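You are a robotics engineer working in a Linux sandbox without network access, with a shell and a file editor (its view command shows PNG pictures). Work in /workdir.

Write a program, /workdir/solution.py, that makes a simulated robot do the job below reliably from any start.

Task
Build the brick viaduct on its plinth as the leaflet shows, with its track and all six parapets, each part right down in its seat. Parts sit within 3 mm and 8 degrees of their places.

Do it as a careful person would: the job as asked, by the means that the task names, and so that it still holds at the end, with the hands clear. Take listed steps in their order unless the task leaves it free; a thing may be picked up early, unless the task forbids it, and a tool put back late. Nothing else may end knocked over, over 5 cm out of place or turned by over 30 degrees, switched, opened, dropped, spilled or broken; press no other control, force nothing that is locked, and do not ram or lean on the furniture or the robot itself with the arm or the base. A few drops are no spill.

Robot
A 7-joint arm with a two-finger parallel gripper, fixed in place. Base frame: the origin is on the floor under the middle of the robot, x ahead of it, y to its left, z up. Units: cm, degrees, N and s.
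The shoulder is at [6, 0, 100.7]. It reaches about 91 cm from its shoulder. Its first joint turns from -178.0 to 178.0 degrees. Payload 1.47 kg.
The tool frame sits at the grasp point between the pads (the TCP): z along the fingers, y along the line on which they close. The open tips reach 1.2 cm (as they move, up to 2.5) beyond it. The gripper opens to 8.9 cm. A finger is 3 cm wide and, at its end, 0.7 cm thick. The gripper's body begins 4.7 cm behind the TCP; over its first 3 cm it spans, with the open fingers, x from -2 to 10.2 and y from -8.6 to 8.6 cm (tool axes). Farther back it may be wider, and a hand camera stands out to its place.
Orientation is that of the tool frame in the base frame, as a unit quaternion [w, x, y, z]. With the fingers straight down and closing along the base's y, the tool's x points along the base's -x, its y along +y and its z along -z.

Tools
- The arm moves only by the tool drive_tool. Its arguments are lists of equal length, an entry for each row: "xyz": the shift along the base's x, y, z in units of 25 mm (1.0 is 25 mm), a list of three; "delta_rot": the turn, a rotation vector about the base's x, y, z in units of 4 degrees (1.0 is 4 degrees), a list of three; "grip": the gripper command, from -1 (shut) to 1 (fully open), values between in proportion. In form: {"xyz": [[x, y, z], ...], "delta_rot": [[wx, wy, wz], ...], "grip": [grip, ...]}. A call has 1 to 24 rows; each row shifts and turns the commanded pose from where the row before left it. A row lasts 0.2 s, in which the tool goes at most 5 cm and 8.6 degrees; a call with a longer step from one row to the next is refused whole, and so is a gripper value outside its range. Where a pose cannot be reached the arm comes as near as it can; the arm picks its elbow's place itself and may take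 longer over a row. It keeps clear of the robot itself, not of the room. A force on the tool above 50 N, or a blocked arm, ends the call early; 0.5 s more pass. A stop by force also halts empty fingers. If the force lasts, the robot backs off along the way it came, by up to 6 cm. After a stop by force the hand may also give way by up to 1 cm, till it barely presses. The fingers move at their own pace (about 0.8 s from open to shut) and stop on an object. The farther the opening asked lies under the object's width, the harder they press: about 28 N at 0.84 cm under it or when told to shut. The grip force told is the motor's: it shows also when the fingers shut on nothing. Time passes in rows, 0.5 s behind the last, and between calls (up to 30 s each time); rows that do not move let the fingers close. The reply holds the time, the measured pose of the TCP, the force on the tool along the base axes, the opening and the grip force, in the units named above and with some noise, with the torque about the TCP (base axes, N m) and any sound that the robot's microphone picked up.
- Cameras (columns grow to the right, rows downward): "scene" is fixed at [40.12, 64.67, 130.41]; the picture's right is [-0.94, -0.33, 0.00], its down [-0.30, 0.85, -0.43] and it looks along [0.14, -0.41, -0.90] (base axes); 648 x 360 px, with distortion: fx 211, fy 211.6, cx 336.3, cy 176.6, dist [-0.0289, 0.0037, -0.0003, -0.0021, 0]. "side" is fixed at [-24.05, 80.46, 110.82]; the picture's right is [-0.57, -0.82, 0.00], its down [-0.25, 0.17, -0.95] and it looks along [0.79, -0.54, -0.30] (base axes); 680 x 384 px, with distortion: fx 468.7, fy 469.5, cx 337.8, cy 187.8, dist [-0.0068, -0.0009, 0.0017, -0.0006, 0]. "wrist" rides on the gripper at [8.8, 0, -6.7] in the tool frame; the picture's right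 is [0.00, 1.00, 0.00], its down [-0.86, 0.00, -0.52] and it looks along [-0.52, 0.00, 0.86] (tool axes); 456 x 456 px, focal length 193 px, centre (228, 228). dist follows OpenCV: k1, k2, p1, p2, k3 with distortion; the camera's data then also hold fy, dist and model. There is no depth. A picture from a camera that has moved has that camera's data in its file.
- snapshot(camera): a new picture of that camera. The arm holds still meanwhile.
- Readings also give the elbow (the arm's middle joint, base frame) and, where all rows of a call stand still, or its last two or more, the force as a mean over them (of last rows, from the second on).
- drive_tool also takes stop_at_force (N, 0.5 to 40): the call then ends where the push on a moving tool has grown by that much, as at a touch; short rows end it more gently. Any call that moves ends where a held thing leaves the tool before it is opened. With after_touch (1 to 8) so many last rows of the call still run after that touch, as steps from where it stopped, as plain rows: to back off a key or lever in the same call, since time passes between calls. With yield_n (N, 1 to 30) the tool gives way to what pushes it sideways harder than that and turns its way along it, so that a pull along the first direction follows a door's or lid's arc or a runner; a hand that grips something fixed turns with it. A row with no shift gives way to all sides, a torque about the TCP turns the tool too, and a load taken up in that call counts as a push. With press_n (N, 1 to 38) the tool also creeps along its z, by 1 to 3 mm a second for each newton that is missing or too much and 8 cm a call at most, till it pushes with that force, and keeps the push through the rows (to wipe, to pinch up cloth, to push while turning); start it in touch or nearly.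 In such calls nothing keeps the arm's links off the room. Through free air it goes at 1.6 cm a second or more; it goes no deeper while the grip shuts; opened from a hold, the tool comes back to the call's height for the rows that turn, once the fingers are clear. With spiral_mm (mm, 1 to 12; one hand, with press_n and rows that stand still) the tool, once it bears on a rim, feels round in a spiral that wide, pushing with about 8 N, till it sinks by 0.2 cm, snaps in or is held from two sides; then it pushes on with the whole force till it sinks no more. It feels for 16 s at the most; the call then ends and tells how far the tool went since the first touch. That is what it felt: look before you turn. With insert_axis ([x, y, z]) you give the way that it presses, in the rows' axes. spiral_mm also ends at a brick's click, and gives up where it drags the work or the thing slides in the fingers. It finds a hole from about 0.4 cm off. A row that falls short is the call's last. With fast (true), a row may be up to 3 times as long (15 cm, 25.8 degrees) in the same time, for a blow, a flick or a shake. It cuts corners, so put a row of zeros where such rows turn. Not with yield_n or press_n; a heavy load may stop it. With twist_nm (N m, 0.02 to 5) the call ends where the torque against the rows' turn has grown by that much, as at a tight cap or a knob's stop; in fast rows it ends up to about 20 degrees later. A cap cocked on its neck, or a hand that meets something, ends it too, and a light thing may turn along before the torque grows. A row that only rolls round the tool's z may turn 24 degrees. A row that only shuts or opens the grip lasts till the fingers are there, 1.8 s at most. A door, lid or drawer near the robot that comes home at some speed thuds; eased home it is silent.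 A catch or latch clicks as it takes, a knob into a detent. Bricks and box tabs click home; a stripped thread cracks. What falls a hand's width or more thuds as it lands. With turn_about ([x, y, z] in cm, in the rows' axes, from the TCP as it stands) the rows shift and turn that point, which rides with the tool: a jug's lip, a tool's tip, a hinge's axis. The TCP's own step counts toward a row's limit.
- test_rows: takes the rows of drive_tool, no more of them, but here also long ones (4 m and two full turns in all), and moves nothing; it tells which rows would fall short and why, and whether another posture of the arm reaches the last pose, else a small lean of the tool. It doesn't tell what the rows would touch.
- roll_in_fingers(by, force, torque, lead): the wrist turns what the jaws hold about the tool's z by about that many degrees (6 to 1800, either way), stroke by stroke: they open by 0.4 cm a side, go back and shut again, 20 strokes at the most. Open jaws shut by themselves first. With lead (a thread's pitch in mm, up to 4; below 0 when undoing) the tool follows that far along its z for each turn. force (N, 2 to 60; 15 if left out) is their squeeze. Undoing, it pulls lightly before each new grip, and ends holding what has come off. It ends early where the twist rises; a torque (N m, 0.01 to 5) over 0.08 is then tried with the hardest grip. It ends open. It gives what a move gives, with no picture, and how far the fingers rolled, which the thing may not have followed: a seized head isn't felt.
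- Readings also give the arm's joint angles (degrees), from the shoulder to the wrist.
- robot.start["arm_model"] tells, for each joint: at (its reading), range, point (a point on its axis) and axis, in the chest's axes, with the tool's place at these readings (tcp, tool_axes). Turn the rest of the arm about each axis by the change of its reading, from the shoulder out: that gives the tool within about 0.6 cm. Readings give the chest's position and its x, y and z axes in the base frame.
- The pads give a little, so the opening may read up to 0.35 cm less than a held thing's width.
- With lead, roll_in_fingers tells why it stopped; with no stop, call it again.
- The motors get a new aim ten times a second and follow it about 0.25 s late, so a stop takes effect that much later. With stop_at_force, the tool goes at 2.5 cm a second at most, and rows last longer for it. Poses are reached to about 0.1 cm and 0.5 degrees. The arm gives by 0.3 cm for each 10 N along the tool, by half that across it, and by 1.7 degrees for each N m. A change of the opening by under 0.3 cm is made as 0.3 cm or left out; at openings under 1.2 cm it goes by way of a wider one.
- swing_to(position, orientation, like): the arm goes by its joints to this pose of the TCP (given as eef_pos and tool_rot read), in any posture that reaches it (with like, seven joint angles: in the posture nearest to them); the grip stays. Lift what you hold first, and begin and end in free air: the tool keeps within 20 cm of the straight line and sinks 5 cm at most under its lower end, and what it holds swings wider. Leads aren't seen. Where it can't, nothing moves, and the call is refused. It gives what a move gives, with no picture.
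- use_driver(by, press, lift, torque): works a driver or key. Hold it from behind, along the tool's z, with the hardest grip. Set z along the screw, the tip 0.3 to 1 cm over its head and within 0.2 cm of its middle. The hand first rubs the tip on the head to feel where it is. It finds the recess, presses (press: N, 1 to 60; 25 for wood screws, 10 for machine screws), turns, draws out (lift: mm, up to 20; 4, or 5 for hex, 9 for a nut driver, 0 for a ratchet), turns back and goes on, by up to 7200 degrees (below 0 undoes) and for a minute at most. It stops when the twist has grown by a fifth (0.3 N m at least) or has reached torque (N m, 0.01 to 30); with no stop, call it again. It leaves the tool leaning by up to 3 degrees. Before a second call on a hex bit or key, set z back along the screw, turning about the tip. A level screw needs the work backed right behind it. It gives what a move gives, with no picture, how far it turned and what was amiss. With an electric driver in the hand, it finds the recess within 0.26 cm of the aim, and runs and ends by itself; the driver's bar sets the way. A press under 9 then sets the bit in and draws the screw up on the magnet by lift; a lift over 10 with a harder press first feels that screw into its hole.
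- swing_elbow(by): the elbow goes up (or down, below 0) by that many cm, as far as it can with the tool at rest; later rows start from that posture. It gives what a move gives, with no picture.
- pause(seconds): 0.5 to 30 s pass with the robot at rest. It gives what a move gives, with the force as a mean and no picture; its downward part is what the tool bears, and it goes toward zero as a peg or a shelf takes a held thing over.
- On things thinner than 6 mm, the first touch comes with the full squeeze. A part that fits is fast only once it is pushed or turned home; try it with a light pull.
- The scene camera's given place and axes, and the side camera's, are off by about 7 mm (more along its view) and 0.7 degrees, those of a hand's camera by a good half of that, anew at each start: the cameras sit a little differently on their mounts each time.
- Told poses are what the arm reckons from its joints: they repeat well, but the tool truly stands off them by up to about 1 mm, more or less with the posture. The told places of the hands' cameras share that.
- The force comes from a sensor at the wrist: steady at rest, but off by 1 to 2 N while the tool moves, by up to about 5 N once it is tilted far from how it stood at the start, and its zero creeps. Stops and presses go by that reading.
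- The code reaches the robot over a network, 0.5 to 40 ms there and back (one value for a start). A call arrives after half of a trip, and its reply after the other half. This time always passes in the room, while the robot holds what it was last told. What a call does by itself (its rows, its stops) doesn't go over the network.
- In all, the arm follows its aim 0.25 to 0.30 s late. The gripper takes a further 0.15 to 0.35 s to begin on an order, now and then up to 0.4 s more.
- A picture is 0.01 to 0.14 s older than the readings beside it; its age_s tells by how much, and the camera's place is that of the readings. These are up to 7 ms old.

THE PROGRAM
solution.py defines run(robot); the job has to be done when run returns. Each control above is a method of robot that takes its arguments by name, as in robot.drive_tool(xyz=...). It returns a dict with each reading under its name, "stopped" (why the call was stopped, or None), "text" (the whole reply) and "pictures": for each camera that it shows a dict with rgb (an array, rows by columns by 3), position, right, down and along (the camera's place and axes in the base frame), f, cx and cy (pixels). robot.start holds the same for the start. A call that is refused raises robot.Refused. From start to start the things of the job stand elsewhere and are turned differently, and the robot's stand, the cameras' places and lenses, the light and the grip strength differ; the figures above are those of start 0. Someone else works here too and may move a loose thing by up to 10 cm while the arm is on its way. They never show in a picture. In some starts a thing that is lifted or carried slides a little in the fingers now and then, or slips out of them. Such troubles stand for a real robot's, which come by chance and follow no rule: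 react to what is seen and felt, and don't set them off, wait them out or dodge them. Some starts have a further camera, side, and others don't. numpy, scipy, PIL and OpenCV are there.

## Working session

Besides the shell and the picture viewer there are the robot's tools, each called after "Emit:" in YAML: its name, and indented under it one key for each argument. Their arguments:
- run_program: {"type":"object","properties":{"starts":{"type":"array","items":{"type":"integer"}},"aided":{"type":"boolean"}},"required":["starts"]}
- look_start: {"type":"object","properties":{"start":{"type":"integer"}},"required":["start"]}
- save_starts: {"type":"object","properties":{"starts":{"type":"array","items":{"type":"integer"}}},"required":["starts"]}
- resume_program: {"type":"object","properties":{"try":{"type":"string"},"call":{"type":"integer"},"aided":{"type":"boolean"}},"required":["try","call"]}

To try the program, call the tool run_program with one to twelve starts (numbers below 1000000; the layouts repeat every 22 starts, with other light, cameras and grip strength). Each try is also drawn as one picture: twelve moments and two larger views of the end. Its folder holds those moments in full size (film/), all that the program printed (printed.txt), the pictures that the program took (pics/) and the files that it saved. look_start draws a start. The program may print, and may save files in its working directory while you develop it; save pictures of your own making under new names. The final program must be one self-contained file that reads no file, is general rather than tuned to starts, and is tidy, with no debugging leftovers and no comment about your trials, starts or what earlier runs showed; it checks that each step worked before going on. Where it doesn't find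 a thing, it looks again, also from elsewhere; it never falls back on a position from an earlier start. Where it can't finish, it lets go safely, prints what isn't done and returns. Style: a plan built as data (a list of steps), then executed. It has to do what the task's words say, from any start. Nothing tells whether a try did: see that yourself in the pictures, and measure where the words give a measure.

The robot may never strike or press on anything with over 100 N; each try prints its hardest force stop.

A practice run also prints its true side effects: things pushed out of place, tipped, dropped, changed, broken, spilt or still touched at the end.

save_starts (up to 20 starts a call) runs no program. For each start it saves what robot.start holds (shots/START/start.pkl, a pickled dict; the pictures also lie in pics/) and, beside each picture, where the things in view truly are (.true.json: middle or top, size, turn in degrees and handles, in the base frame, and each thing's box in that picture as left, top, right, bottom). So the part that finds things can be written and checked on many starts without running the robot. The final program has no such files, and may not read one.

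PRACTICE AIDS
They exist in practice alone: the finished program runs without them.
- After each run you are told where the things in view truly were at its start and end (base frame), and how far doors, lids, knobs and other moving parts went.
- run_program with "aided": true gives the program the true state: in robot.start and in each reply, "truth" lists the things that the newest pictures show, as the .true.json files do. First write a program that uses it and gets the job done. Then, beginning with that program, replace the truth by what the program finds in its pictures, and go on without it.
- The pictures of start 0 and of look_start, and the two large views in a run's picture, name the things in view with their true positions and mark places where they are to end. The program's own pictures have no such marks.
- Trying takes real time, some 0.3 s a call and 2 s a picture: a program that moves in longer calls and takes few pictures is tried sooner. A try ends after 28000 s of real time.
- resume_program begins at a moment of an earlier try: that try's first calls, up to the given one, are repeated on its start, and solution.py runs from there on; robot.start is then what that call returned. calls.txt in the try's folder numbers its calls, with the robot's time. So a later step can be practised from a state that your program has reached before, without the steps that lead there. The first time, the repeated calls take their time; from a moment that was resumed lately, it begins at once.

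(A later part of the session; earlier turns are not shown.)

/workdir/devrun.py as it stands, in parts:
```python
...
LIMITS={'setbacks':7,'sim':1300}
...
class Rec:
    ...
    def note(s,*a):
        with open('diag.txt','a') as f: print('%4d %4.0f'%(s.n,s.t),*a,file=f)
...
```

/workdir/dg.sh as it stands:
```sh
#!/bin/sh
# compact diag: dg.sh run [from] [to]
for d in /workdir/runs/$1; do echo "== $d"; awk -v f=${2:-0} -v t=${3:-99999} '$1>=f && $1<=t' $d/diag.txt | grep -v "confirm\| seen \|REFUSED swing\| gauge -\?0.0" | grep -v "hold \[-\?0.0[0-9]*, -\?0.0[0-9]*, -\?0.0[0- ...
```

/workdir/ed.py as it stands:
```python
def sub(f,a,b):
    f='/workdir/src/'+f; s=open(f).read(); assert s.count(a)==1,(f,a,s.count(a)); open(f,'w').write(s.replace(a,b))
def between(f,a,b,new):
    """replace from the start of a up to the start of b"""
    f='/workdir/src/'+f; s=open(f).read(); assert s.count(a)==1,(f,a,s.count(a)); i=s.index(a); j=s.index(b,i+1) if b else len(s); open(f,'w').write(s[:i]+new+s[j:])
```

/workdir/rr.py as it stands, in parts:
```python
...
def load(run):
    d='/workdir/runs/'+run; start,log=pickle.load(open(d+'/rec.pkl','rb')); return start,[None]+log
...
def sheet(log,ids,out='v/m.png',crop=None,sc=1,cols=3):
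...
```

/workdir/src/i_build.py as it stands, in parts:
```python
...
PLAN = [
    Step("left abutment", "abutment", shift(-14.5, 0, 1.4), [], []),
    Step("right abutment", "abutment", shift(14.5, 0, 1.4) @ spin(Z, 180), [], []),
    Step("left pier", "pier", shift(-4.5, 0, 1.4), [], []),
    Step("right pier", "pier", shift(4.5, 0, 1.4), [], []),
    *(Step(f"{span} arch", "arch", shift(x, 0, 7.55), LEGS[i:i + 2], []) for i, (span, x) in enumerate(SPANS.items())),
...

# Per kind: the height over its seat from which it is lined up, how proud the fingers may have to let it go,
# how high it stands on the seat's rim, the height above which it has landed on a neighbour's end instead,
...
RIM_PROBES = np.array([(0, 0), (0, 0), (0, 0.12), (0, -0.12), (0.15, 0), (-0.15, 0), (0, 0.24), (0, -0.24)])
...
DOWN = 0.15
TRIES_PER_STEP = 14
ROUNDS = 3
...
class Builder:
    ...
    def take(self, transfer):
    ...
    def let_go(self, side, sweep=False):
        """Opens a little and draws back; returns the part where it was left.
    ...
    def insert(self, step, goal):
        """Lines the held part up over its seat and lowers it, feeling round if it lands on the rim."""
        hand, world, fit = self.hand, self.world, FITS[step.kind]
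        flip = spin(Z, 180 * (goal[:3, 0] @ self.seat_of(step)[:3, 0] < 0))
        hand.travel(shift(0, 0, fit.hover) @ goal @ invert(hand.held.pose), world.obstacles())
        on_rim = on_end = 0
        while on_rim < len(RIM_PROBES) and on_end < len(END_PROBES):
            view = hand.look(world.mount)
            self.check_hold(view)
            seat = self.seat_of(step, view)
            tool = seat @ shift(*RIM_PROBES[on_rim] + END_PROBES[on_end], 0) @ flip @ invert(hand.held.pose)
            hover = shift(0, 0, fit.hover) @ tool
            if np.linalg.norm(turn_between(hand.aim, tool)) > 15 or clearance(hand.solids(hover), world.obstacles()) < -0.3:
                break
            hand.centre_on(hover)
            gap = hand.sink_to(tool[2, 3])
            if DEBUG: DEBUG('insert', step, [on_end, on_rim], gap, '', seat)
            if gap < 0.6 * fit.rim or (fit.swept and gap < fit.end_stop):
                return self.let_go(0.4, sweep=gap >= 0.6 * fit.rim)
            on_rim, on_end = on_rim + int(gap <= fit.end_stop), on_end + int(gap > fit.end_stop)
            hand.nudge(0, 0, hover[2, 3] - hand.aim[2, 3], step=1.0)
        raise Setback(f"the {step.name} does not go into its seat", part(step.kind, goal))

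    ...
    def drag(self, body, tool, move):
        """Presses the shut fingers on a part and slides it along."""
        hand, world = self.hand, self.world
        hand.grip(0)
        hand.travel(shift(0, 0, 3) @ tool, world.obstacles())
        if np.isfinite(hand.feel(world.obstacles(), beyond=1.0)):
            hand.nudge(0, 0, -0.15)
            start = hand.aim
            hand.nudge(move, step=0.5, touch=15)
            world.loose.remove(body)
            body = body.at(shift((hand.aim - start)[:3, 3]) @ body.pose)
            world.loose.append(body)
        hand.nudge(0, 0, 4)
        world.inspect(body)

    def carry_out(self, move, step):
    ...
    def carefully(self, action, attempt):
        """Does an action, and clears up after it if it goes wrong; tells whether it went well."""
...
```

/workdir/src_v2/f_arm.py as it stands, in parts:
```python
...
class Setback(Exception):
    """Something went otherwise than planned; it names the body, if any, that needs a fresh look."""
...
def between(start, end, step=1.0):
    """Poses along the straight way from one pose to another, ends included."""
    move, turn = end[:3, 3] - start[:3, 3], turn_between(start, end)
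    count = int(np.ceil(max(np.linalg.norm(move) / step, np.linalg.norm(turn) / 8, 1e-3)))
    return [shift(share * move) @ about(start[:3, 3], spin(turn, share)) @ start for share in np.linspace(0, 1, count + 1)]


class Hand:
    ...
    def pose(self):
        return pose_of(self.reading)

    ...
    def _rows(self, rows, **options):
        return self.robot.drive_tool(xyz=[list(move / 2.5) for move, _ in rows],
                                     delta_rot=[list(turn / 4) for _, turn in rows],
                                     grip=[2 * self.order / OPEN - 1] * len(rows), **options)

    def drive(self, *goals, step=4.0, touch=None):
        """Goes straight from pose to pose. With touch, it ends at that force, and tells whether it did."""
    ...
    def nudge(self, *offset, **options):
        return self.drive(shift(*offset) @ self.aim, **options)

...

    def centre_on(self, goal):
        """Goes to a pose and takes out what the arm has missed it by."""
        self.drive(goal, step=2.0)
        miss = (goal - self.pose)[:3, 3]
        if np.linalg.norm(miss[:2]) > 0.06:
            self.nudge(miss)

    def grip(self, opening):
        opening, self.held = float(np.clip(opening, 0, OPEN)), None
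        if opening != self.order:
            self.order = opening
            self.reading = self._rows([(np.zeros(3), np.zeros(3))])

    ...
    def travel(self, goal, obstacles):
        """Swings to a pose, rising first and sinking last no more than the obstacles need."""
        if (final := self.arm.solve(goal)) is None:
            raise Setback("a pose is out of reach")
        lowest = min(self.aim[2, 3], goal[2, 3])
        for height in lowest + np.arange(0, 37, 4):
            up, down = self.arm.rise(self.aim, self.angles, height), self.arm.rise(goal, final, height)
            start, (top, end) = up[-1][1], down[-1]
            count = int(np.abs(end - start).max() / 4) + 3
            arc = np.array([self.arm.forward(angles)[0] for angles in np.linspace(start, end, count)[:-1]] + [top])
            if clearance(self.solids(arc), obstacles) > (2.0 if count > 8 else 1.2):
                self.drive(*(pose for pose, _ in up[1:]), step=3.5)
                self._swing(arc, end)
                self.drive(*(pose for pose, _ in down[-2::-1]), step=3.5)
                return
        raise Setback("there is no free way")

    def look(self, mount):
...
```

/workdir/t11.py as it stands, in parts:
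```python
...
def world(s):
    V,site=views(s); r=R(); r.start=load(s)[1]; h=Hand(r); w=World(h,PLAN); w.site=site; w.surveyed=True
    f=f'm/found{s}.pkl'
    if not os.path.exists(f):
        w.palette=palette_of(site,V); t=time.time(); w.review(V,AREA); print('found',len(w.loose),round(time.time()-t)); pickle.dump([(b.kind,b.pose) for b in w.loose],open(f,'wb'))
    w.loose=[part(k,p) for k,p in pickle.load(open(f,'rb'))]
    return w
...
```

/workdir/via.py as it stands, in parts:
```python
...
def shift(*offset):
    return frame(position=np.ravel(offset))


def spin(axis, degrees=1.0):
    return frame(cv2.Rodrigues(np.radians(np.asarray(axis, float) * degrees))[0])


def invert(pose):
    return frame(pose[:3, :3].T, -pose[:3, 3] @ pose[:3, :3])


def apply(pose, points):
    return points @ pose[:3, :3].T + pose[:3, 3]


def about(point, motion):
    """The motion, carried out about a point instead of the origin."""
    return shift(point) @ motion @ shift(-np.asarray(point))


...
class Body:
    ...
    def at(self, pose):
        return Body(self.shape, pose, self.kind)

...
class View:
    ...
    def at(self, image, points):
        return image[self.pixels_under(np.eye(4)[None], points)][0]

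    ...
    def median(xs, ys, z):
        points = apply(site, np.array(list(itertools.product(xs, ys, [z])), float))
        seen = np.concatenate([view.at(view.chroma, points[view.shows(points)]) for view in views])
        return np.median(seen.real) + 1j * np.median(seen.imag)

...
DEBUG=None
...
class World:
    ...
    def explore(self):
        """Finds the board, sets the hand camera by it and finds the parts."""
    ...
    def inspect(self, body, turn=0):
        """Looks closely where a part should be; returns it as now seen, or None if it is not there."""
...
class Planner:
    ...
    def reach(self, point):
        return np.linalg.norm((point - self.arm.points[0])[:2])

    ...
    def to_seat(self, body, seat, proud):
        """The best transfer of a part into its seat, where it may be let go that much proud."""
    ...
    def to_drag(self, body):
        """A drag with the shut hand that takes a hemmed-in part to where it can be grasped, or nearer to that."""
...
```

```bash
cd /workdir; cp -r src src_v3; ./dg.sh 018_start12 | grep -v "insert.*gap -\?0.0\| judge.*\[-\?0.0[0-9]*\(,-\?0.0[0-9]*\)\?\]" ; ./dg.sh 018_start19 | grep -v "insert.*gap -\?0.0\| judge.*\[-\?0.0[0-9]*\(,-\?0.0[0-9]*\)\?\]"
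```

```text
== /workdir/runs/018_start12
 38 74 P abu(-30.5,6.48,6.45 y0 t0) seat cost 0.8 w5.2 o7.0 t0>0 sq1
 50 115 hold [0.03,-0.02,0.52] [-0.2,0.6,-0.0] [0.85,0.61,0.84,0.88,0.73] e[-0.07,0.09,-0.04] t1
 54 120 insert [0,0] gap 0.74 seat [-0.02,0.01]
 59 126 insert [0,1] gap -0.1 seat [-0.01,0.01]
 67 136 P abu(-23.6,-0.15,6.45 y-9 t0) seat cost 1.2 w5.2 o7.0 t0>0 sq1
 80 158 hold [-0.05,-0.03,0.69] [-0.1,-0.4,0.0] [0.87,0.59,0.84,0.88,0.75] e[0.09,0.03,-0.07] t0
 91 174 P pie(-22.9,8.19,5.45 y85 t0) seat cost 0.7 w4.9 o6.7 t0>0 sq1
 115 209 P pie(-33.1,0.08,5.45 y89 t0) seat cost 0.7 w4.9 o6.7 t0>0 sq1
 128 228 hold [-0.0,-0.03,0.57] [-0.0,0.8,0.0] [0.98,0.63,0.87,1.05,0.9] e[-0.09,0.03,-0.03] t1
 131 232 insert [0,0] gap 0.57 seat [0.02,0.0]
 136 237 insert [0,1] gap 0.55 seat [0.0,0.01]
 141 242 insert [0,2] gap 0.65 seat [0.01,0.0]
 146 247 insert [0,3] gap 0.39 seat [-0.01,-0.0]
 151 251 insert [0,4] gap 0.71 seat [0.01,0.02]
 164 267 P arc(23.8,-1.72,2.40 y151 t0) seat cost 0.8 w4.0 o5.8 t0>0 sq1
 188 301 P arc(25.5,6.48,2.40 y-0 t0) seat cost 1.0 w4.0 o5.8 t10>10 sq1
 213 341 P arc(36.6,3.48,2.39 y175 t0) seat cost 2.6 w4.0 o5.8 t32>32 sq1
 237 380 P dec(-40.0,1.68,0.60 y86 t0) seat cost 1.8 w5.6 o7.4 t0>0 sq1
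 261 412 P dec(-30.4,-14.02,0.61 y90 t0) seat cost 2.1 w5.6 o7.4 t0>0 sq1
 273 430 hold [-0.07,-0.03,0.42] [-0.0,0.3,-0.0] [0.85,0.48,1.02,0.97,0.57,0.83] e[-0.01,-0.03,0.07] t0
 276 435 insert [0,0] gap 0.3 seat [0.03,-0.01]
 289 451 P dec(-21.9,-14.00,0.61 y90 t0) seat cost 2.1 w5.6 o7.4 t10>10 sq1
 312 484 P tra(8.5,-15.49,1.10 y0 t0) seat cost 2.5 w2.5 o4.3 t0>0 sq1
 331 511 insert [0,0] gap 0.13 seat [0.03,-0.0]
 342 526 P tra(-8.4,-15.51,1.10 y0 t0) seat cost 2.8 w2.5 o4.3 t0>0 sq1
 372 567 P par(25.6,-17.02,1.15 y-0 t0) seat cost 2.0 w0.6 o2.4 t0>0 sq1
 398 603 P par(25.6,-13.02,1.15 y-0 t0) seat cost 2.0 w0.6 o2.4 t0>0 sq1
 424 639 P par(37.4,-17.04,1.15 y0 t0) seat cost 2.0 w0.6 o2.4 t0>0 sq1
 436 655 hold [0.13,0.01,0.0] [0.0,-0.0,-0.0] [0.86,0.61,0.65,0.7,0.76] e[0.01,0.03,0.28] t0
 439 660 insert [0,0] gap 0.21 seat [0.01,-0.05]
 450 676 P par(34.1,-3.92,0.85 y153 t0) seat cost 2.3 w0.6 o2.4 t10>10 sq1
 465 700 insert [0,0] gap 0.3 seat [0.01,0.09]
 467 702 hold [-0.07,-0.05,-0.03] [0.0,-2.5,-0.1] [0.67,0.73,0.57,0.53,0.74] 
 470 706 insert [0,1] gap 0.51 seat [0.01,0.11]
 475 712 insert [0,2] gap 0.28 seat [0.08,0.01]
 481 719 insert [0,3] gap 0.19 seat [-0.01,0.11]
 492 734 P par(46.7,-16.83,-0.35 y59 t0) seat cost 2.9 w0.6 o2.4 t10>10 sq1
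 529 795 P par(45.1,-5.43,-0.91 y109 t90) par(-33.00,0.50,4.39 y-150 t90) cost 11.1 w2.2 o3.4 t32>62 sq0
 538 808 !! the fingers missed a parapet
 551 828 P par(45.0,-5.39,-0.91 y95 t90) drag [0.0,-13.5] t38
 566 861 P par(45.2,-17.24,-0.91 y96 t90) par(-33.00,0.50,4.39 y-150 t90) cost 8.9 w1.7 o2.4 t32>58 sq1
 584 890 stand par(-33.0,0.47,4.40 y85 t90) 0.01
 594 908 P par(-33.0,0.46,4.39 y127 t90) seat cost 6.4 w0.6 o2.4 t58>32 sq1
 609 933 insert [0,0] gap 0.12 seat [-0.12,0.01]
 638 975 !! the viaduct is built
== /workdir/runs/018_start19
 38 72 P abu(-39.6,-2.86,6.45 y-57 t0) seat cost 0.9 w5.2 o7.0 t0>0 sq1
 61 126 P abu(-31.1,6.72,6.45 y100 t0) seat cost 1.0 w5.2 o7.0 t0>0 sq1
 85 160 P pie(-27.5,-0.81,5.45 y1 t0) seat cost 0.5 w4.9 o6.7 t0>0 sq1
 101 184 insert [0,0] gap 0.58 seat [0.01,0.04]
 114 199 P pie(-45.2,-17.02,4.25 y18 t0) seat cost 0.5 w4.9 o6.7 t0>0 sq1
 126 217 !! the hand fell short
 127 218 !! a pier has left the fingers
 128 219 STOP stopped in row 3: the held thing left the tool; the commanded pose is now the measured one
 141 236 P arc(23.9,-2.91,2.40 y50 t0) seat cost 0.9 w4.0 o5.8 t0>0 sq1
 158 263 insert [0,0] gap 0.11 seat [-0.0,0.01]
 166 273 P arc(25.5,6.49,2.40 y0 t0) arc(-36.00,5.50,2.40 y90 t0) cost 3.8 w4.5 o6.3 t15>15 sq0
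 177 290 hold [-1.26,-0.38,3.94] [-20.1,10.5,-9.4] [0.71,0.46,0.46,0.47,0.67,0.71,0.72,0.38] 
 184 302 stand arc(-35.9,5.57,2.55 y90 t0) 0.15
 193 317 P arc(-36.6,5.54,2.40 y100 t0) seat cost 0.9 w4.0 o5.8 t0>0 sq1
 217 354 P arc(38.5,4.12,2.40 y135 t0) arc(-36.00,5.50,2.40 y120 t0) cost 7.2 w4.2 o6.0 t35>35 sq0
 222 365 sight [0.18,-0.05,-0.0] 0.46 e[0.2,0.08,0.01] t0
 228 372 hold [-1.91,-0.24,5.23] [-7.3,7.5,3.4] [0.63,0.36,0.42,0.58,0.61,0.65,0.67,0.3] 
 235 383 stand arc(-36.0,5.55,2.40 y120 t0) 0.0
 244 400 P arc(-35.9,5.66,2.40 y114 t0) seat cost 0.9 w4.0 o5.8 t0>0 sq1
 259 425 insert [0,0] gap 0.11 seat [-0.01,-0.04]
 267 435 P dec(-21.0,-14.31,0.61 y115 t0) seat cost 1.8 w5.6 o7.4 t0>0 sq1
 291 469 P dec(-39.0,-14.02,0.60 y90 t0) seat cost 1.8 w5.6 o7.4 t0>0 sq1
 315 505 P dec(-30.5,-14.02,0.60 y90 t0) seat cost 1.8 w5.6 o7.4 t0>0 sq1
 338 536 P tra(-8.5,-15.53,1.10 y0 t0) seat cost 2.5 w2.5 o4.3 t0>0 sq1
 357 564 insert [0,0] gap 0.13 seat [-0.04,0.02]
 368 580 P tra(8.5,-15.52,1.10 y-0 t0) seat cost 2.5 w2.5 o4.3 t0>0 sq1
 397 620 P par(37.4,-17.02,1.15 y0 t0) seat cost 2.0 w0.6 o2.4 t0>0 sq1
 425 658 P par(25.6,-13.02,1.15 y0 t0) seat cost 2.0 w0.6 o2.4 t0>0 sq1
 451 695 P par(25.6,-9.00,1.15 y-0 t0) seat cost 2.0 w0.6 o2.4 t0>0 sq1
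 477 733 P par(37.4,-13.03,1.15 y0 t0) seat cost 2.3 w0.6 o2.4 t10>10 sq1
 489 749 hold [-0.0,0.01,0.2] [-0.0,-0.7,-0.0] [0.69,0.73,0.74,0.64,0.71] e[0.07,-0.03,-0.17] t1
 492 755 insert [0,0] gap -0.14 seat [-0.05,-0.07]
 503 769 P par(46.1,-16.28,-0.35 y64 t0) seat cost 3.1 w0.6 o2.4 t20>20 sq1
 515 789 hold [-0.19,-0.01,0.59] [0.0,-3.1,-0.1] [0.54,0.54,0.49,0.64,0.41,0.72] 
 518 794 insert [0,0] gap -inf seat [-0.02,-0.01]
 539 822 P par(46.1,-3.05,-0.93 y145 t77) drag [3.5,-13.0] t38
 562 864 P par(46.1,-3.61,-0.36 y143 t86) drag [3.5,-13.0] t38
 585 910 P par(46.2,-4.19,-0.55 y143 t89) drag [3.5,-13.0] t38
 608 957 P par(46.5,-4.94,-0.37 y142 t92) drag [3.1,-11.6] t38
 630 1003 P par(46.7,-5.07,-0.91 y141 t90) drag [3.1,-11.6] t38
 654 1052 P par(48.5,-10.68,-0.91 y141 t90) drag [1.2,-4.3] t38
 672 1088 P par(49.5,-14.60,-0.91 y141 t90) par(-33.00,-12.00,4.39 y-120 t90) cost 11.1 w2.1 o3.9 t32>62 sq0
 680 1102 !! the fingers missed a parapet
 681 1102 STOP stopped in row 3: the held thing left the tool; the commanded pose is now the measured one
 688 1109 P par(49.2,-14.64,-0.91 y156 t90) par(-33.00,-12.00,4.39 y-180 t90) cost 8.7 w1.9 o3.7 t32>59 sq0
 698 1123 STOP stopped in row 1: the held thing left the tool; the commanded pose is now the measured one
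 698 1123 !! the fingers missed a parapet
 709 1138 P par(49.2,-15.17,-0.91 y166 t90) par(-33.00,-12.00,4.39 y-180 t90) cost 8.6 w1.7 o3.5 t44>46 sq1
 713 1145 sight [-0.08,-0.04,0.0] 0.47 e[-0.06,-0.36,0.0] t89
 730 1174 stand par(-32.9,-12.06,4.49 y-38 t90) 0.1
 745 1196 P par(-32.9,-7.13,0.29 y89 t90) par(-33.00,-12.00,4.39 y90 t90) cost 8.0 w1.7 o3.5 t20>70 sq1
 763 1221 stand par(-32.9,-11.98,4.42 y110 t90) 0.03
 772 1230 P par(-32.9,-11.90,4.39 y-119 t90) par(-33.00,-12.00,0.85 y120 t0) cost 5.9 w0.6 o2.4 t70>20 sq1
 791 1261 stand par(-32.9,-12.03,0.88 y120 t0) 0.03
 800 1276 P par(-32.8,-12.27,0.85 y120 t0) seat cost 2.1 w0.6 o2.4 t0>0 sq1
 843 1331 !! the viaduct is built
```

View /workdir/runs/018_start19/film.png

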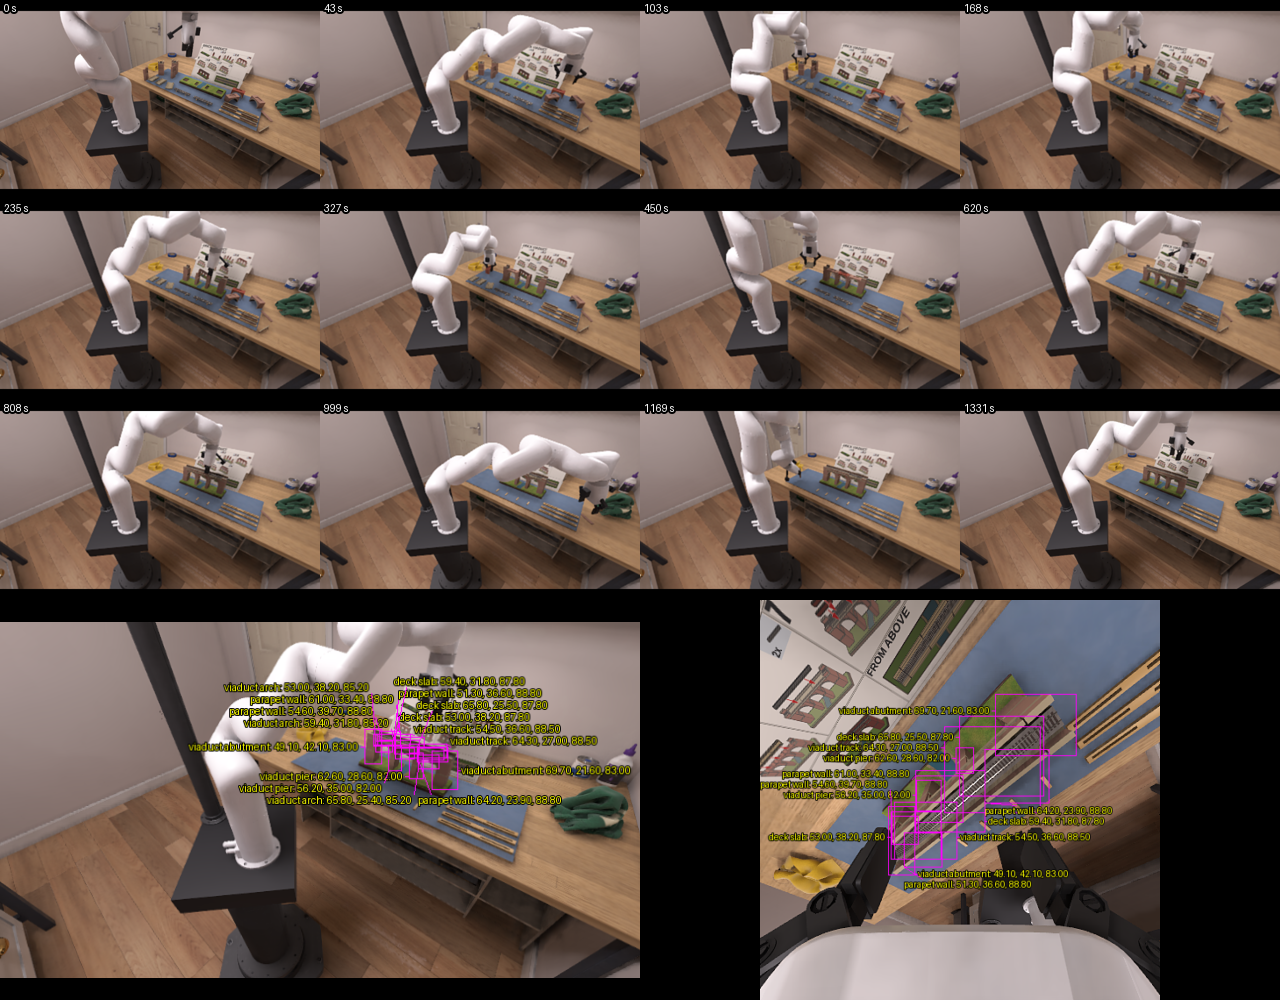

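```bash
cd /workdir && cat rr.py; python rr.py 018_start19 121-141 | cut -c1-200; awk '$1>=126 && $1<=141' runs/018_start19/diag.txt | cut -c1-150
```

```text
"""read a recorded run: python rr.py run a b   prints calls; import for load()"""
import sys,pickle,glob,numpy as np,cv2
def load(run):
    d='/workdir/runs/'+run; start,log=pickle.load(open(d+'/rec.pkl','rb')); return start,[None]+log
def pic(o):
    p=dict(o['pictures']['wrist']); p['rgb']=cv2.imdecode(p['rgb'],1); return p
def show(log,a,b):
    for i in range(a,b+1):
        n,k,o=log[i]
        if isinstance(o,str): print(i,n,'REFUSED',o[:80]); continue
        if n=='snapshot': print(i,n); continue
        s=''
        if n=='drive_tool': s='d%s n%d g%.2f %s'%(np.round(np.sum(k['xyz'],0)*2.5,2).tolist(),len(k['xyz']),(k['grip'][0]+1)/2*8.89,k.get('stop_at_force',''))
        print(i,n[:5],s,'t%.0f'%o['t'],o['eef_pos'],'w',o['width'],o['grip_force'],'F',o['wrist_force'],(o['stopped'] or '')[:30],o.get('sound',''))
def sheet(log,ids,out='v/m.png',crop=None,sc=1,cols=3):
    ims=[]
    for i in ids:
        while log[i][0]!='snapshot': i+=1
        im=pic(log[i][2])['rgb'][...,::-1]
        if crop: im=im[crop[1]:crop[3],crop[0]:crop[2]]
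        im=cv2.resize(np.ascontiguousarray(im),None,fx=sc,fy=sc,interpolation=cv2.INTER_CUBIC); cv2.putText(im,str(i),(5,18),0,0.6,(0,255,255),2); ims.append(im)
    while len(ims)%cols: ims.append(0*ims[0])
    cv2.imwrite(out,np.vstack([np.hstack(ims[i:i+cols]) for i in range(0,len(ims),cols)]))
if __name__=='__main__':
    start,log=load(sys.argv[1])
    for r in sys.argv[2:]: show(log,*map(int,r.split('-'))); print()
121 drive d[-0.0, 0.01, -4.0] n11 g6.70 5 t209 [15.35, 51.82, 83.0] w 6.67 0.0 F [-0.1, 0.1, -0.3]  
122 drive d[0.0, 0.0, 0.0] n1 g3.60  t210 [15.35, 51.81, 83.01] w 4.87 27.7 F [0.0, -0.2, 0.3]  
123 drive d[0.0, 0.0, 1.5] n4 g3.60 20 t212 [15.35, 51.8, 84.56] w 4.87 28.2 F [0.3, 0.1, -1.3]  
124 drive d[0.0, 0.0, 16.0] n6 g3.60  t213 [15.34, 51.8, 100.54] w 4.87 27.8 F [0.2, -0.3, -1.1]  
125 swing  t215 [62.63, 28.52, 100.48] w 4.87 27.4 F [0.2, -0.5, -1.2]  
126 drive d[0.0, 0.0, -13.07] n5 g3.60  t217 [62.75, 28.69, 89.91] w 4.15 12.9 F [-9.5, -6.6, 31.8]  
127 drive d[0.0, 0.0, 2.0] n2 g3.60  t218 [62.68, 28.61, 89.96] w 3.57 1.5 F [-0.1, -0.9, 7.2]  
128 drive d[-0.02, -0.0, 4.0] n5 g3.60  t219 [62.54, 28.66, 91.63] w 3.51 0.0 F [-0.1, -0.8, -0.4] stopped in row 3: the held thi 
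129 drive d[0.0, 0.0, 0.0] n1 g8.89  t221 [62.56, 28.64, 91.68] w 8.87 0.1 F [0.1, -0.3, -0.3]  
130 swing  t223 [57.53, 33.53, 94.63] w 8.87 0.1 F [0.3, -0.3, -0.5]  
131 snapshot
132 swing  t225 [63.81, 27.67, 94.54] w 8.87 0.0 F [0.1, 0.0, 0.3]  
133 snapshot
134 swing  t227 [63.59, 31.16, 94.58] w 8.87 0.0 F [0.2, -0.3, -0.2]  
135 snapshot
136 snapshot
137 swing  t230 [62.6, 28.57, 91.22] w 8.87 0.0 F [-0.1, 0.1, -0.1]  
138 drive d[0.0, 0.0, 0.0] n1 g0.00  t232 [62.59, 28.59, 91.19] w 0.0 22.5 F [0.1, 0.0, 0.1]  
139 drive d[0.0, 0.0, -0.3] n1 g0.00 2.5 t232 [62.62, 28.6, 90.99] w 0.0 22.7 F [0.1, 0.1, -0.1]  
140 drive d[0.0, 0.0, -1.4] n12 g0.00 2.5 t235 [62.62, 28.57, 89.96] w 0.0 22.4 F [-0.3, -0.3, 0.4] stopped in row 11: the force o 
141 drive d[0.0, 0.0, 3.0] n1 g0.00  t236 [62.61, 28.55, 93.04] w 0.0 22.8 F [0.1, -0.1, -0.2]  

 126  217 !! the hand fell short
 127  218 !! a pier has left the fingers
 128  219 STOP stopped in row 3: the held thing left the tool; the commanded pose is now the measured one
 135  227 seen abu(-14.51,0.05,7.85 y0 t0) 0.41 0.6 1.7
 135  227 seen abu(14.46,0.02,7.85 y-180 t0) 0.39 0.46 2.0
 135  227 seen pie(-4.50,0.00,6.85 y0 t0) 0.38 0.7 2.0
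 135  227 seen arc(23.91,-2.91,2.40 y50 t0) 0.59 0.64 1.5
 135  227 seen arc(38.50,4.12,2.40 y135 t0) 0.0 0.0 0.0
 135  227 seen arc(25.51,6.49,2.40 y0 t0) 0.51 0.65 1.7
 135  227 seen dec(-21.00,-14.31,0.61 y115 t0) 0.84 0.73 2.2
 135  227 seen dec(-30.53,-14.02,0.60 y90 t0) 0.55 0.64 0.8
 135  227 seen dec(-39.03,-14.02,0.60 y90 t0) 0.58 0.68 0.2
 135  227 seen tra(-8.52,-15.53,1.10 y0 t0) 0.69 0.67 2.6
 135  227 seen tra(8.51,-15.52,1.10 y-0 t0) 0.73 0.66 2.1
 135  227 seen par(46.10,-16.28,-0.35 y64 t0) 0.0 0.0 0.0
 135  227 seen par(46.06,-3.23,-0.24 y144 t84) 0.0 0.0 0.0
 135  227 seen par(25.63,-13.02,1.15 y0 t0) -0.12 0.69 0.5
 135  227 seen par(25.60,-9.00,1.15 y-0 t0) -0.46 0.79 0.3
 135  227 seen par(37.42,-13.03,1.15 y0 t0) 0.0 0.0 0.0
 135  227 seen par(37.43,-17.02,1.15 y0 t0) 0.0 0.0 0.0
 135  227    confirm pie(4.51,0.00,6.91 y-0 t0) [0.34, 0.67, 84.38] e[-0.01,0.0,0.12] t0
 141  236   judge pie(4.54,-0.03,6.85 y-0 t0) 0 [0.02] e[0.02,-0.03,0.06] t0
 141  236 PLAN left arch arc(23.91,-2.91,2.40 y50 t0) seat cost 0.9 w4.0 o5.8 t0>0 sq1
```

```bash
cd /workdir && python rr.py 018_start19 540-553 | cut -c1-200;python rr.py 018_start19 631-645 | cut -c1-200
```

```text
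540 drive d[0.0, 0.0, 0.0] n1 g0.00  t826 [85.19, -9.53, 86.06] w 0.0 22.4 F [0.8, -0.1, -0.5]  
541 swing  t828 [89.53, -3.06, 80.42] w 0.0 22.2 F [1.2, 0.2, -0.2]  
542 drive d[0.0, 0.0, -1.83] n7 g0.00 2.5 t830 [89.53, -3.06, 78.63] w 0.0 23.3 F [0.8, 0.1, -0.2]  
543 drive d[0.0, 0.0, -2.0] n17 g0.00 2.5 t832 [89.55, -3.09, 78.09] w 0.0 22.7 F [0.8, 0.1, 0.5] stopped in row 8: the force on 
544 drive d[0.0, 0.0, -0.15] n1 g0.00  t832 [89.57, -3.06, 78.09] w 0.0 22.5 F [0.8, -1.0, 1.5]  
545 drive d[-6.01, -10.39, 0.0] n24 g0.00 15 t838 [83.54, -13.34, 78.02] w 0.0 22.7 F [1.2, 0.3, -0.2]  
546 drive d[-0.75, -1.3, 0.0] n3 g0.00 15 t839 [82.78, -14.64, 77.95] w 0.0 22.6 F [1.0, 0.3, -0.2]  
547 drive d[0.0, 0.0, 4.0] n1 g0.00  t841 [82.71, -14.62, 81.8] w 0.0 23.1 F [0.9, 0.0, -0.4]  
548 drive d[0.0, 0.0, 0.0] n1 g8.89  t843 [82.81, -14.65, 81.88] w 8.87 0.0 F [0.8, 0.3, -0.7]  
549 swing  t847 [74.68, -8.75, 82.0] w 8.87 0.0 F [1.1, 0.3, -0.1]  
550 snapshot
551 drive d[0.0, 0.0, 4.0] n2 g8.89  t848 [74.69, -8.76, 85.94] w 8.87 0.0 F [1.0, 0.5, 0.1]  
552 swing  t853 [77.0, -22.98, 85.97] w 8.87 0.1 F [1.3, -0.1, -0.3]  
553 drive d[0.0, 0.0, -4.0] n2 g8.89  t854 [77.04, -22.9, 81.97] w 8.87 0.1 F [1.1, -0.2, -0.7]  

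631 drive d[0.0, 0.0, 0.0] n1 g0.00  t1008 [78.83, -2.21, 81.99] w 0.0 22.6 F [0.8, 0.6, -0.2]  
632 swing  t1012 [88.57, -4.89, 80.42] w 0.0 23.1 F [0.7, 0.2, -0.1]  
633 drive d[0.0, 0.0, -2.0] n7 g0.00 2.5 t1014 [88.57, -4.9, 78.38] w 0.0 22.9 F [1.0, 0.1, -0.1]  
634 drive d[0.0, 0.0, -2.0] n17 g0.00 2.5 t1016 [88.6, -4.92, 77.36] w 0.0 21.4 F [1.0, 0.3, 0.6] stopped in row 12: the force o 
635 drive d[0.0, 0.0, -0.15] n1 g0.00  t1017 [88.54, -4.9, 77.38] w 0.0 22.3 F [0.5, 0.1, 2.4]  
636 drive d[-6.01, -10.39, 0.0] n24 g0.00 15 t1023 [82.52, -15.19, 77.16] w 0.0 23.1 F [0.9, 0.2, 0.1]  
637 drive d[0.0, 0.0, 4.0] n1 g0.00  t1024 [82.45, -15.22, 81.09] w 0.0 22.8 F [1.0, -0.2, -0.2]  
638 drive d[0.0, 0.0, 0.0] n1 g8.89  t1027 [82.57, -15.24, 81.18] w 8.87 0.0 F [1.0, -0.1, -0.3]  
639 swing  t1030 [74.47, -9.29, 82.01] w 8.87 0.1 F [0.5, 0.5, 0.1]  
640 snapshot
641 drive d[0.0, 0.0, 4.0] n2 g8.89  t1032 [74.46, -9.3, 86.01] w 8.87 0.0 F [0.4, 0.4, 0.2]  
642 swing  t1036 [76.81, -23.53, 86.05] w 8.87 0.0 F [1.2, -0.3, -0.4]  
643 drive d[0.0, 0.0, -4.0] n2 g8.89  t1038 [76.81, -23.49, 81.92] w 8.87 0.0 F [0.9, -0.1, -0.6]  
644 snapshot
645 swing  t1040 [77.78, -19.25, 86.52] w 8.87 0.2 F [0.5, 0.0, -0.1]  
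```

```bash
cd /workdir && python rr.py 018_start12 533-539 | cut -c1-170;python rr.py 018_start19 676-681 693-698 | cut -c1-170; ./dg.sh 018_start3 | grep -v "insert.*gap -\?0.0\| judge.*\[-\?0.0[0-9]*\(,-\?0.0[0-9]*\)\?\]\|seat cost [012]" ; ./dg.sh 018_start15 | grep -v "insert.*gap -\?0.0\| judge.*\[-\?0.0[0-9]*\(,-\?0.0[0-9]*\)\?\]\|seat cost [012]"
```

```text
533 snapshot
534 drive d[0.01, 0.0, -0.0] n1 g3.39  t802 [80.6, -18.95, 80.52] w 3.43 0.0 F [0.4, -0.2, -0.1]  
535 drive d[1.68, 1.29, -2.99] n10 g3.39 5 t804 [82.3, -17.54, 77.45] w 3.43 0.2 F [0.5, 0.0, -0.4]  
536 drive d[0.0, 0.0, -0.99] n9 g3.39 2.5 t806 [82.28, -17.64, 76.88] w 3.43 0.1 F [0.0, 0.1, 0.3] stopped in row 7: the force on 
537 drive d[0.0, 0.0, 0.19] n1 g3.39  t807 [82.32, -17.64, 77.14] w 3.43 0.1 F [0.2, -0.1, -0.4]  
538 drive d[0.0, 0.0, 0.0] n1 g0.40  t808 [82.36, -17.7, 77.43] w 0.43 0.0 F [0.4, -0.3, 2.7]  
539 drive d[0.0, 0.0, 0.0] n1 g0.43  t809 [82.36, -17.7, 77.43] w 0.43 0.1 F [0.5, -0.4, 2.8]  

676 drive d[0.04, 0.04, -0.0] n1 g3.91  t1094 [82.55, -8.32, 80.45] w 3.92 0.1 F [0.6, 0.4, 0.3]  
677 drive d[1.13, -1.8, -2.99] n10 g3.91 5 t1097 [83.56, -10.12, 77.44] w 3.92 0.1 F [0.6, 0.6, -0.1]  
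678 drive d[0.0, 0.0, -1.03] n9 g3.91 2.5 t1099 [83.65, -10.11, 76.88] w 3.97 0.0 F [0.6, 0.3, 1.0] stopped in row 8: the force on 
679 drive d[0.0, 0.0, 0.23] n1 g3.91  t1099 [83.64, -10.12, 77.09] w 3.97 0.1 F [0.7, 0.2, 0.1]  
680 drive d[0.0, 0.0, 0.0] n1 g0.40  t1102 [83.69, -10.08, 77.42] w 0.0 0.1 F [0.2, 0.9, 4.3]  
681 drive d[-1.13, 1.8, 3.39] n5 g0.40  t1102 [82.92, -9.11, 79.01] w 0.41 0.3 F [0.4, -0.1, 0.1] stopped in row 3: the held thi 

693 drive d[-0.06, -0.05, 0.0] n1 g3.69  t1116 [81.34, -8.52, 80.5] w 3.68 0.0 F [0.6, 0.4, 0.1]  
694 drive d[-0.05, -0.05, -0.03] n1 g3.69  t1116 [81.23, -8.61, 80.39] w 3.68 0.0 F [0.8, 0.3, 0.1]  
695 drive d[1.22, -1.73, -2.99] n10 g3.69 5 t1119 [82.49, -10.33, 77.49] w 3.68 0.0 F [0.8, 0.3, -0.1]  
696 drive d[0.0, 0.0, -0.98] n9 g3.69 2.5 t1121 [82.49, -10.32, 76.88] w 3.68 0.0 F [0.4, 0.2, 0.6] stopped in row 8: the force on 
697 drive d[0.0, 0.0, 0.18] n1 g3.69  t1122 [82.5, -10.32, 77.09] w 3.68 0.0 F [0.6, 0.5, -0.4]  
698 drive d[0.0, 0.0, 0.0] n1 g0.40  t1123 [82.55, -10.3, 77.42] w 0.41 0.1 F [0.2, 0.0, 1.6] stopped in row 1: the held thi 

== /workdir/runs/018_start3
 50 110 hold [-0.0,-0.0,0.8] [-0.2,0.4,-0.0] [0.73,0.64,0.84,0.9,0.76] e[-0.06,-0.04,-0.12] t0
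 53 115 insert [0,0] gap -0.14 seat [-0.03,0.01]
 68 142 P abu(-53.9,-14.90,1.40 y120 t90) seat cost 6.1 w3.1 o5.0 t70>20 sq1
 112 209 insert [0,0] gap 0.7 seat [-0.04,0.03]
 117 213 insert [0,1] gap 0.69 seat [-0.06,0.04]
 123 218 insert [0,2] gap 0.79 seat [-0.04,0.01]
 129 223 insert [0,3] gap 0.67 seat [-0.06,0.01]
 135 228 insert [0,4] gap 0.78 seat [-0.03,0.03]
 190 302 insert [0,0] gap 0.1 seat [-0.06,0.0]
 210 332 hold [-0.03,-0.03,0.19] [-0.0,1.5,-0.1] [0.92,0.43,1.0,0.89,0.86] e[-0.03,0.02,0.19] t2
 213 340 insert [0,0] gap 0.14 seat [-0.07,0.05]
 335 509 insert [0,0] gap 0.15 seat [-0.02,-0.01]
 346 525 P tra(-8.5,-15.52,1.10 y0 t0) seat cost 3.8 w2.5 o4.3 t10>10 sq1
 364 550 insert [0,0] gap 0.16 seat [0.01,0.01]
 417 625 insert [0,0] gap -0.1 seat [-0.06,-0.03]
 469 695 insert [0,0] gap 0.33 seat [0.03,-0.02]
 474 701 insert [0,1] gap 0.34 seat [0.01,-0.03]
 480 708 insert [0,2] gap 0.23 seat [0.01,-0.01]
 486 714 insert [0,3] gap 0.35 seat [0.02,0.02]
 492 720 insert [0,4] gap 0.36 seat [-0.02,0.04]
 497 726 insert [0,5] gap 0.23 seat [-0.0,0.02]
 525 764 insert [0,0] gap 0.35 seat [-0.11,-0.02]
 541 784 P par(44.9,-15.67,-0.35 y67 t0) seat cost 3.8 w0.6 o2.4 t20>20 sq1
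 560 821 insert [0,0] gap 0.36 seat [-0.01,0.04]
 596 861 !! the viaduct is built
== /workdir/runs/018_start15
 54 117 insert [0,0] gap 0.81 seat [0.0,-0.03]
 59 121 insert [0,1] gap 0.72 seat [-0.01,-0.04]
 65 126 insert [0,2] gap 0.74 seat [-0.01,-0.04]
 70 130 insert [0,3] gap 0.8 seat [-0.0,-0.05]
 75 134 insert [0,4] gap 0.83 seat [-0.03,-0.06]
 103 172 hold [-0.17,-0.02,0.04] [-0.0,-0.3,-0.0] [0.83,0.46,0.52,0.78,0.82,0.59] e[0.11,-0.04,0.42] t2
 105 175 insert [0,0] gap 1.15 seat [-0.01,0.01]
 109 178 insert [0,1] gap 1.13 seat [-0.0,0.02]
 113 181 insert [0,2] gap 1.13 seat [0.0,0.01]
 117 184 insert [0,3] gap 1.2 seat [-0.01,0.01]
 122 189 insert [0,4] gap 0.39 seat [-0.0,0.01]
 126 192 insert [0,5] gap 1.07 seat [0.0,0.01]
 130 195 insert [0,6] gap 1.17 seat [-0.01,0.01]
 132 196 hold [0.02,-0.01,0.37] [-0.1,-1.2,0.1] [0.84,0.57,0.79,0.85,0.69] e[0.11,-0.0,0.01] t2
 135 199 insert [0,7] gap 0.76 seat [-0.0,0.01]
 136 200 !! the right abutment does not go into its seat
 145 214 stand abu(-35.9,0.54,6.43 y90 t0) -0.02
 201 296 insert [0,0] gap 0.76 seat [-0.04,0.01]
 223 330 P pie(-51.9,-4.56,-0.20 y126 t90) pie(-33.00,5.50,5.45 y60 t0) cost 4.0 w4.9 o6.7 t32>58 sq1
 234 348 hold [0.01,-0.0,0.1] [0.0,3.6,0.1] [0.66,0.49,0.82,0.67,0.4,0.61] e[-0.1,-0.04,-0.06] t3
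 237 353 stand pie(-33.0,5.57,5.42 y60 t0) -0.03
 287 423 insert [0,0] gap 0.11 seat [-0.04,0.0]
 312 463 insert [0,0] gap 0.11 seat [-0.01,0.03]
 320 474 P arc(37.0,6.49,2.40 y-0 t0) seat cost 4.3 w4.0 o5.8 t32>32 sq1
 362 540 insert [0,0] gap 0.32 seat [0.08,0.03]
 441 646 insert [0,0] gap 0.13 seat [0.04,0.05]
 470 687 insert [0,0] gap 0.15 seat [0.07,0.05]
 524 768 insert [0,0] gap 0.12 seat [0.1,-0.01]
 576 843 insert [0,0] gap 0.41 seat [-0.09,0.07]
 581 848 insert [0,1] gap 0.41 seat [-0.13,0.09]
 587 854 insert [0,2] gap 0.41 seat [-0.11,0.08]
 592 860 insert [0,3] gap 0.4 seat [-0.1,0.09]
 608 880 P par(46.5,-14.37,-0.35 y78 t0) seat cost 3.4 w0.6 o2.4 t20>20 sq1
 634 919 P par(40.1,-2.40,0.85 y118 t0) par(-33.00,0.50,0.85 y-60 t0) cost 3.7 w0.8 o2.6 t15>15 sq0
 644 934 hold [0.04,-0.03,-0.36] [1.9,-2.6,-0.1] [1.04,0.72,0.94,0.94,0.78,1.16,1.11,0.89] e[0.06,-0.02,0.32] t14
 648 939 hold [0.01,-0.01,0.21] [0.0,-1.0,0.0] [1.0,0.81,1.02,0.89,0.84,0.82] e[-0.11,0.0,0.31] t4
 651 943 stand par(-33.0,0.55,1.41 y-90 t0) 0.56
 703 1021 !! the viaduct is built
```

```bash
cd /workdir; cat exp1.py
```

```text
"""drop practice: pick parts, let them fall, then bring them to where they could be seated"""
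import numpy as np
def main(via,rec,kinds,height=(6,14),limit=1100):
    b=via.Builder(rec); w=b.world; h=b.hand; P=b.planner; w.explore(); g=np.random.default_rng(int(abs(rec.start['eef_pos'][0]*100+rec.start['eef_pos'][1]*7)))
    class Done(Exception): pass
    def right(step,body):
        for attempt in range(7):
            def act():
                c=[o for o in w.loose if o.kind==step.kind and not (o.pose[2,2]>0.99 and P.to_seat(o,w.site@step.place,0.25*(o.kind=='track')))]
                if not c:
                    if step.kind in w.missing(): raise via.Setback('no %s in sight'%step.kind)
                    raise Done()
                o=c[0]
                if o not in w.fresh and not (o:=w.inspect(o,50*attempt)): return
                t=P.to_board(o); via.DEBUG('plan',step,o,t); b.shift_part(o,t)
            try: b.carefully(act,attempt)
            except Done: rec.note('RIGHTED',step.kind,attempt); return True
        rec.note('NOT RIGHTED',step.kind); return False
    for kind in kinds:
        step=[s for s in via.PLAN if s.kind==kind][0]
        if any(o.kind==kind and o.pose[2,2]<0.99 for o in w.loose): right(step,None); continue
        if rec.t>limit: break
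        def drop():
            o=P.easiest(kind,w.site@step.place,0); t=P.to_seat(o,w.site@step.place,0)
            b.take(t); up=g.uniform(*height); h.nudge(0,0,up)
            if g.random()<0.7:
                d=(w.site@via.shift(0,-3,0))[:3,3]-h.aim[:3,3]; d[2]=0; h.nudge(via.unit(d)*g.uniform(2,10))
            h.drive(h.aim@via.spin(via.X,g.uniform(-30,30))@via.spin(via.Y,g.uniform(-15,15)))
            lost=h.load; h.grip(h.order+4); rec.note('DROP',kind,round(up)); raise via.Setback('dropped',lost)
        b.carefully(drop,0); right(step,None)
```

```bash
cd /workdir && python - <<'E'
from ed import *
sub('f_arm.py','''                self.drive(*(pose for pose, _ in down[-2::-1]), step=3.5)
                return
        raise Setback("there is no free way")
''','''                self._descend([pose for pose, _ in down[-2::-1]])
                return
        raise Setback("there is no free way")

    def _descend(self, way):
        """Comes down by these poses; with a load the last two gently, as it may have slid or dropped."""
        gentle = way[-2:] if self.held is not None else []
        self.drive(*way[:len(way) - len(gentle)], step=3.5)
        if self.drive(*gentle, step=0.5, touch=6):
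            raise Setback(f"a {self.held.kind} has met something on its way down", self.load)
''')
sub('f_arm.py','''    def centre_on(self, goal):''','''    def wipe(self, move, force):
        """Slides along while it presses down with that force; tells how far it came."""
        start, count = self.pose, int(np.ceil(np.linalg.norm(move) / 0.5))
        for done in range(0, count, 24):
            self.reading = self._rows([(move / count, np.zeros(3))] * min(count - done, 24),
                                      press_n=force, insert_axis=[0, 0, -1], stop_at_force=15)
            if self.reading["stopped"]:
                break
        self.aim = self.pose
        return (self.aim - start)[:3, 3]

    def centre_on(self, goal):''')
sub('i_build.py','''            hand.nudge(0, 0, -0.15)
            start = hand.aim
            hand.nudge(move, step=0.5, touch=15)
            world.loose.remove(body)
            body = body.at(shift((hand.aim - start)[:3, 3]) @ body.pose)
            world.loose.append(body)
''','''            hand.nudge(0, 0, -0.2)
            world.loose.remove(body)
            body = body.at(shift(hand.wipe(move, 6)) @ body.pose)
            world.loose.append(body)
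''')
between('i_build.py','# Per kind: the height','DOWN = ','''# Offsets to try, in turn, when a part lands on its seat's rim or on a neighbour's end.
ALONG_FIRST = [(0, 0), (0, 0), (-0.15, 0), (0.15, 0), (0, 0.12), (0, -0.12), (-0.3, 0), (0.3, 0), (0, 0.24), (0, -0.24)]
ACROSS_FIRST = [(0, 0), (0, 0), (0, 0.12), (0, -0.12), (0.15, 0), (-0.15, 0), (0, 0.24), (0, -0.24)]
END_PROBES = np.array([(0, 0), (0, 0), (0.13, 0), (-0.13, 0), (0.26, 0), (-0.26, 0)])

# Per kind: the height over its seat from which it is lined up, how proud the fingers may have to let it go,
# how high it stands on the seat's rim, the height above which it has landed on a neighbour's end instead,
# the rim probes, whether it is swept off the rim between the open fingers, and where along it it is pressed home.
Fit = namedtuple("Fit", "hover proud rim end_stop probes swept presses")
FITS = {
    "abutment": Fit(1.8, 0, 0.7, np.inf, ALONG_FIRST, False, (-0.5,)),
    "pier": Fit(1.8, 0, 0.7, np.inf, ALONG_FIRST, False, (0,)),
    "arch": Fit(6.2, 0, 0.6, np.inf, ALONG_FIRST, False, (0,)),
    "deck": Fit(2.0, 0, 0.4, 0.6, ACROSS_FIRST, False, (0,)),
    "track": Fit(2.0, 0.25, 0.38, 0.47, ACROSS_FIRST, True, (-4.5, 4.5)),
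    "parapet": Fit(2.4, 0, 0.38, 0.8, ACROSS_FIRST, False, (-2.6, 2.6)),
}
''')
sub('i_build.py','TRIES_PER_STEP = 14','TRIES_PER_STEP = 20')
sub('i_build.py','''        on_rim = on_end = 0
        while on_rim < len(RIM_PROBES) and on_end < len(END_PROBES):''','''        rims, on_end = [], 0
        while len(rims) < len(fit.probes) and on_end < len(END_PROBES):''')
sub('i_build.py','shift(*RIM_PROBES[on_rim] + END_PROBES[on_end], 0)','shift(*END_PROBES[on_end] + fit.probes[len(rims)], 0)')
between('i_build.py',"            if DEBUG: DEBUG('insert'","            hand.nudge(0, 0, hover[2, 3]",'''            if DEBUG: DEBUG('insert', step, [on_end, len(rims)], gap, '', seat)
            sunk = gap < 0.6 * fit.rim or (len(rims) > 1 and gap < np.median(rims[-3:]) - 0.8 * fit.rim)
            if sunk or (fit.swept and gap < fit.end_stop):
                return self.let_go(0.4, sweep=not sunk)
            if gap > fit.end_stop:
                on_end += 1
            else:
                rims.append(gap)
''')
E
sh mk.sh
cat > exp2.py <<'E'
"""drag practice and turned-over tracks"""
import numpy as np
def main(via,rec):
    b=via.Builder(rec); w=b.world; h=b.hand; P=b.planner; w.explore()
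    step=via.PLAN[-1]
    for k in range(2):
        o=max((o for o in w.loose if o.kind=='parapet' and o.pose[2,2]<0.9),key=lambda o:P.reach(o.middle),default=None)
        if o is None: break
        o=w.inspect(o); d=P.to_drag(o); via.DEBUG('plan',step,o,d)
        if d: b.carefully(lambda:b.carry_out(d,step),0)
        rec.note('after',[via.apply(via.invert(w.site),x.middle).round(1).tolist() for x in w.fresh])
    step=via.PLAN[10]
    for k,roll in enumerate((85,100)):
        def drop():
            o=[o for o in w.loose if o.kind=='track' and o.pose[2,2]>0.99 and o.bottom>w.site[2,3]+0.5][0]; t=P.to_seat(o,w.site@step.place,0.25)
            b.take(t); h.nudge(0,0,16)
            long=h.load.pose[:3,0]; c=h.load.middle
            for s in (1,-1):
                goal=via.shift(w.site[:3,1]*(-0))@via.about(c,via.spin(long,s*roll))@h.aim
                if (goal[:3,2]@w.site[:3,1])>0: break
            h.drive(goal,step=2)
            lost=h.load; h.grip(8); rec.note('DROP'); h.drive(via.about(c,via.spin(long,-s*roll))@via.shift(0,0,3)@h.aim); raise via.Setback('dropped',lost)
        b.carefully(drop,0)
        for o in [o for o in w.loose if o.kind=='track']:
            rec.note('track',(via.invert(w.site)@o.pose).round(2)[:3].tolist()); w.inspect(o,40)
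E
cat > solution.py <<'E'
import sys; sys.path.insert(0,'/workdir')
import devrun, exp2
devrun.LIMITS.update(setbacks=12,sim=2000)
def run(robot): devrun.run(robot,exp2.main)
E
python - <<'E'
from rr import *
s,log=load('018_start19')
ids=[i for i in range(815,844) if log[i][0]=='snapshot'][-8:]; print(ids); sheet(log,ids[2:8])
E
```

```text
[828, 830, 832, 834, 836, 838, 840, 842]
```

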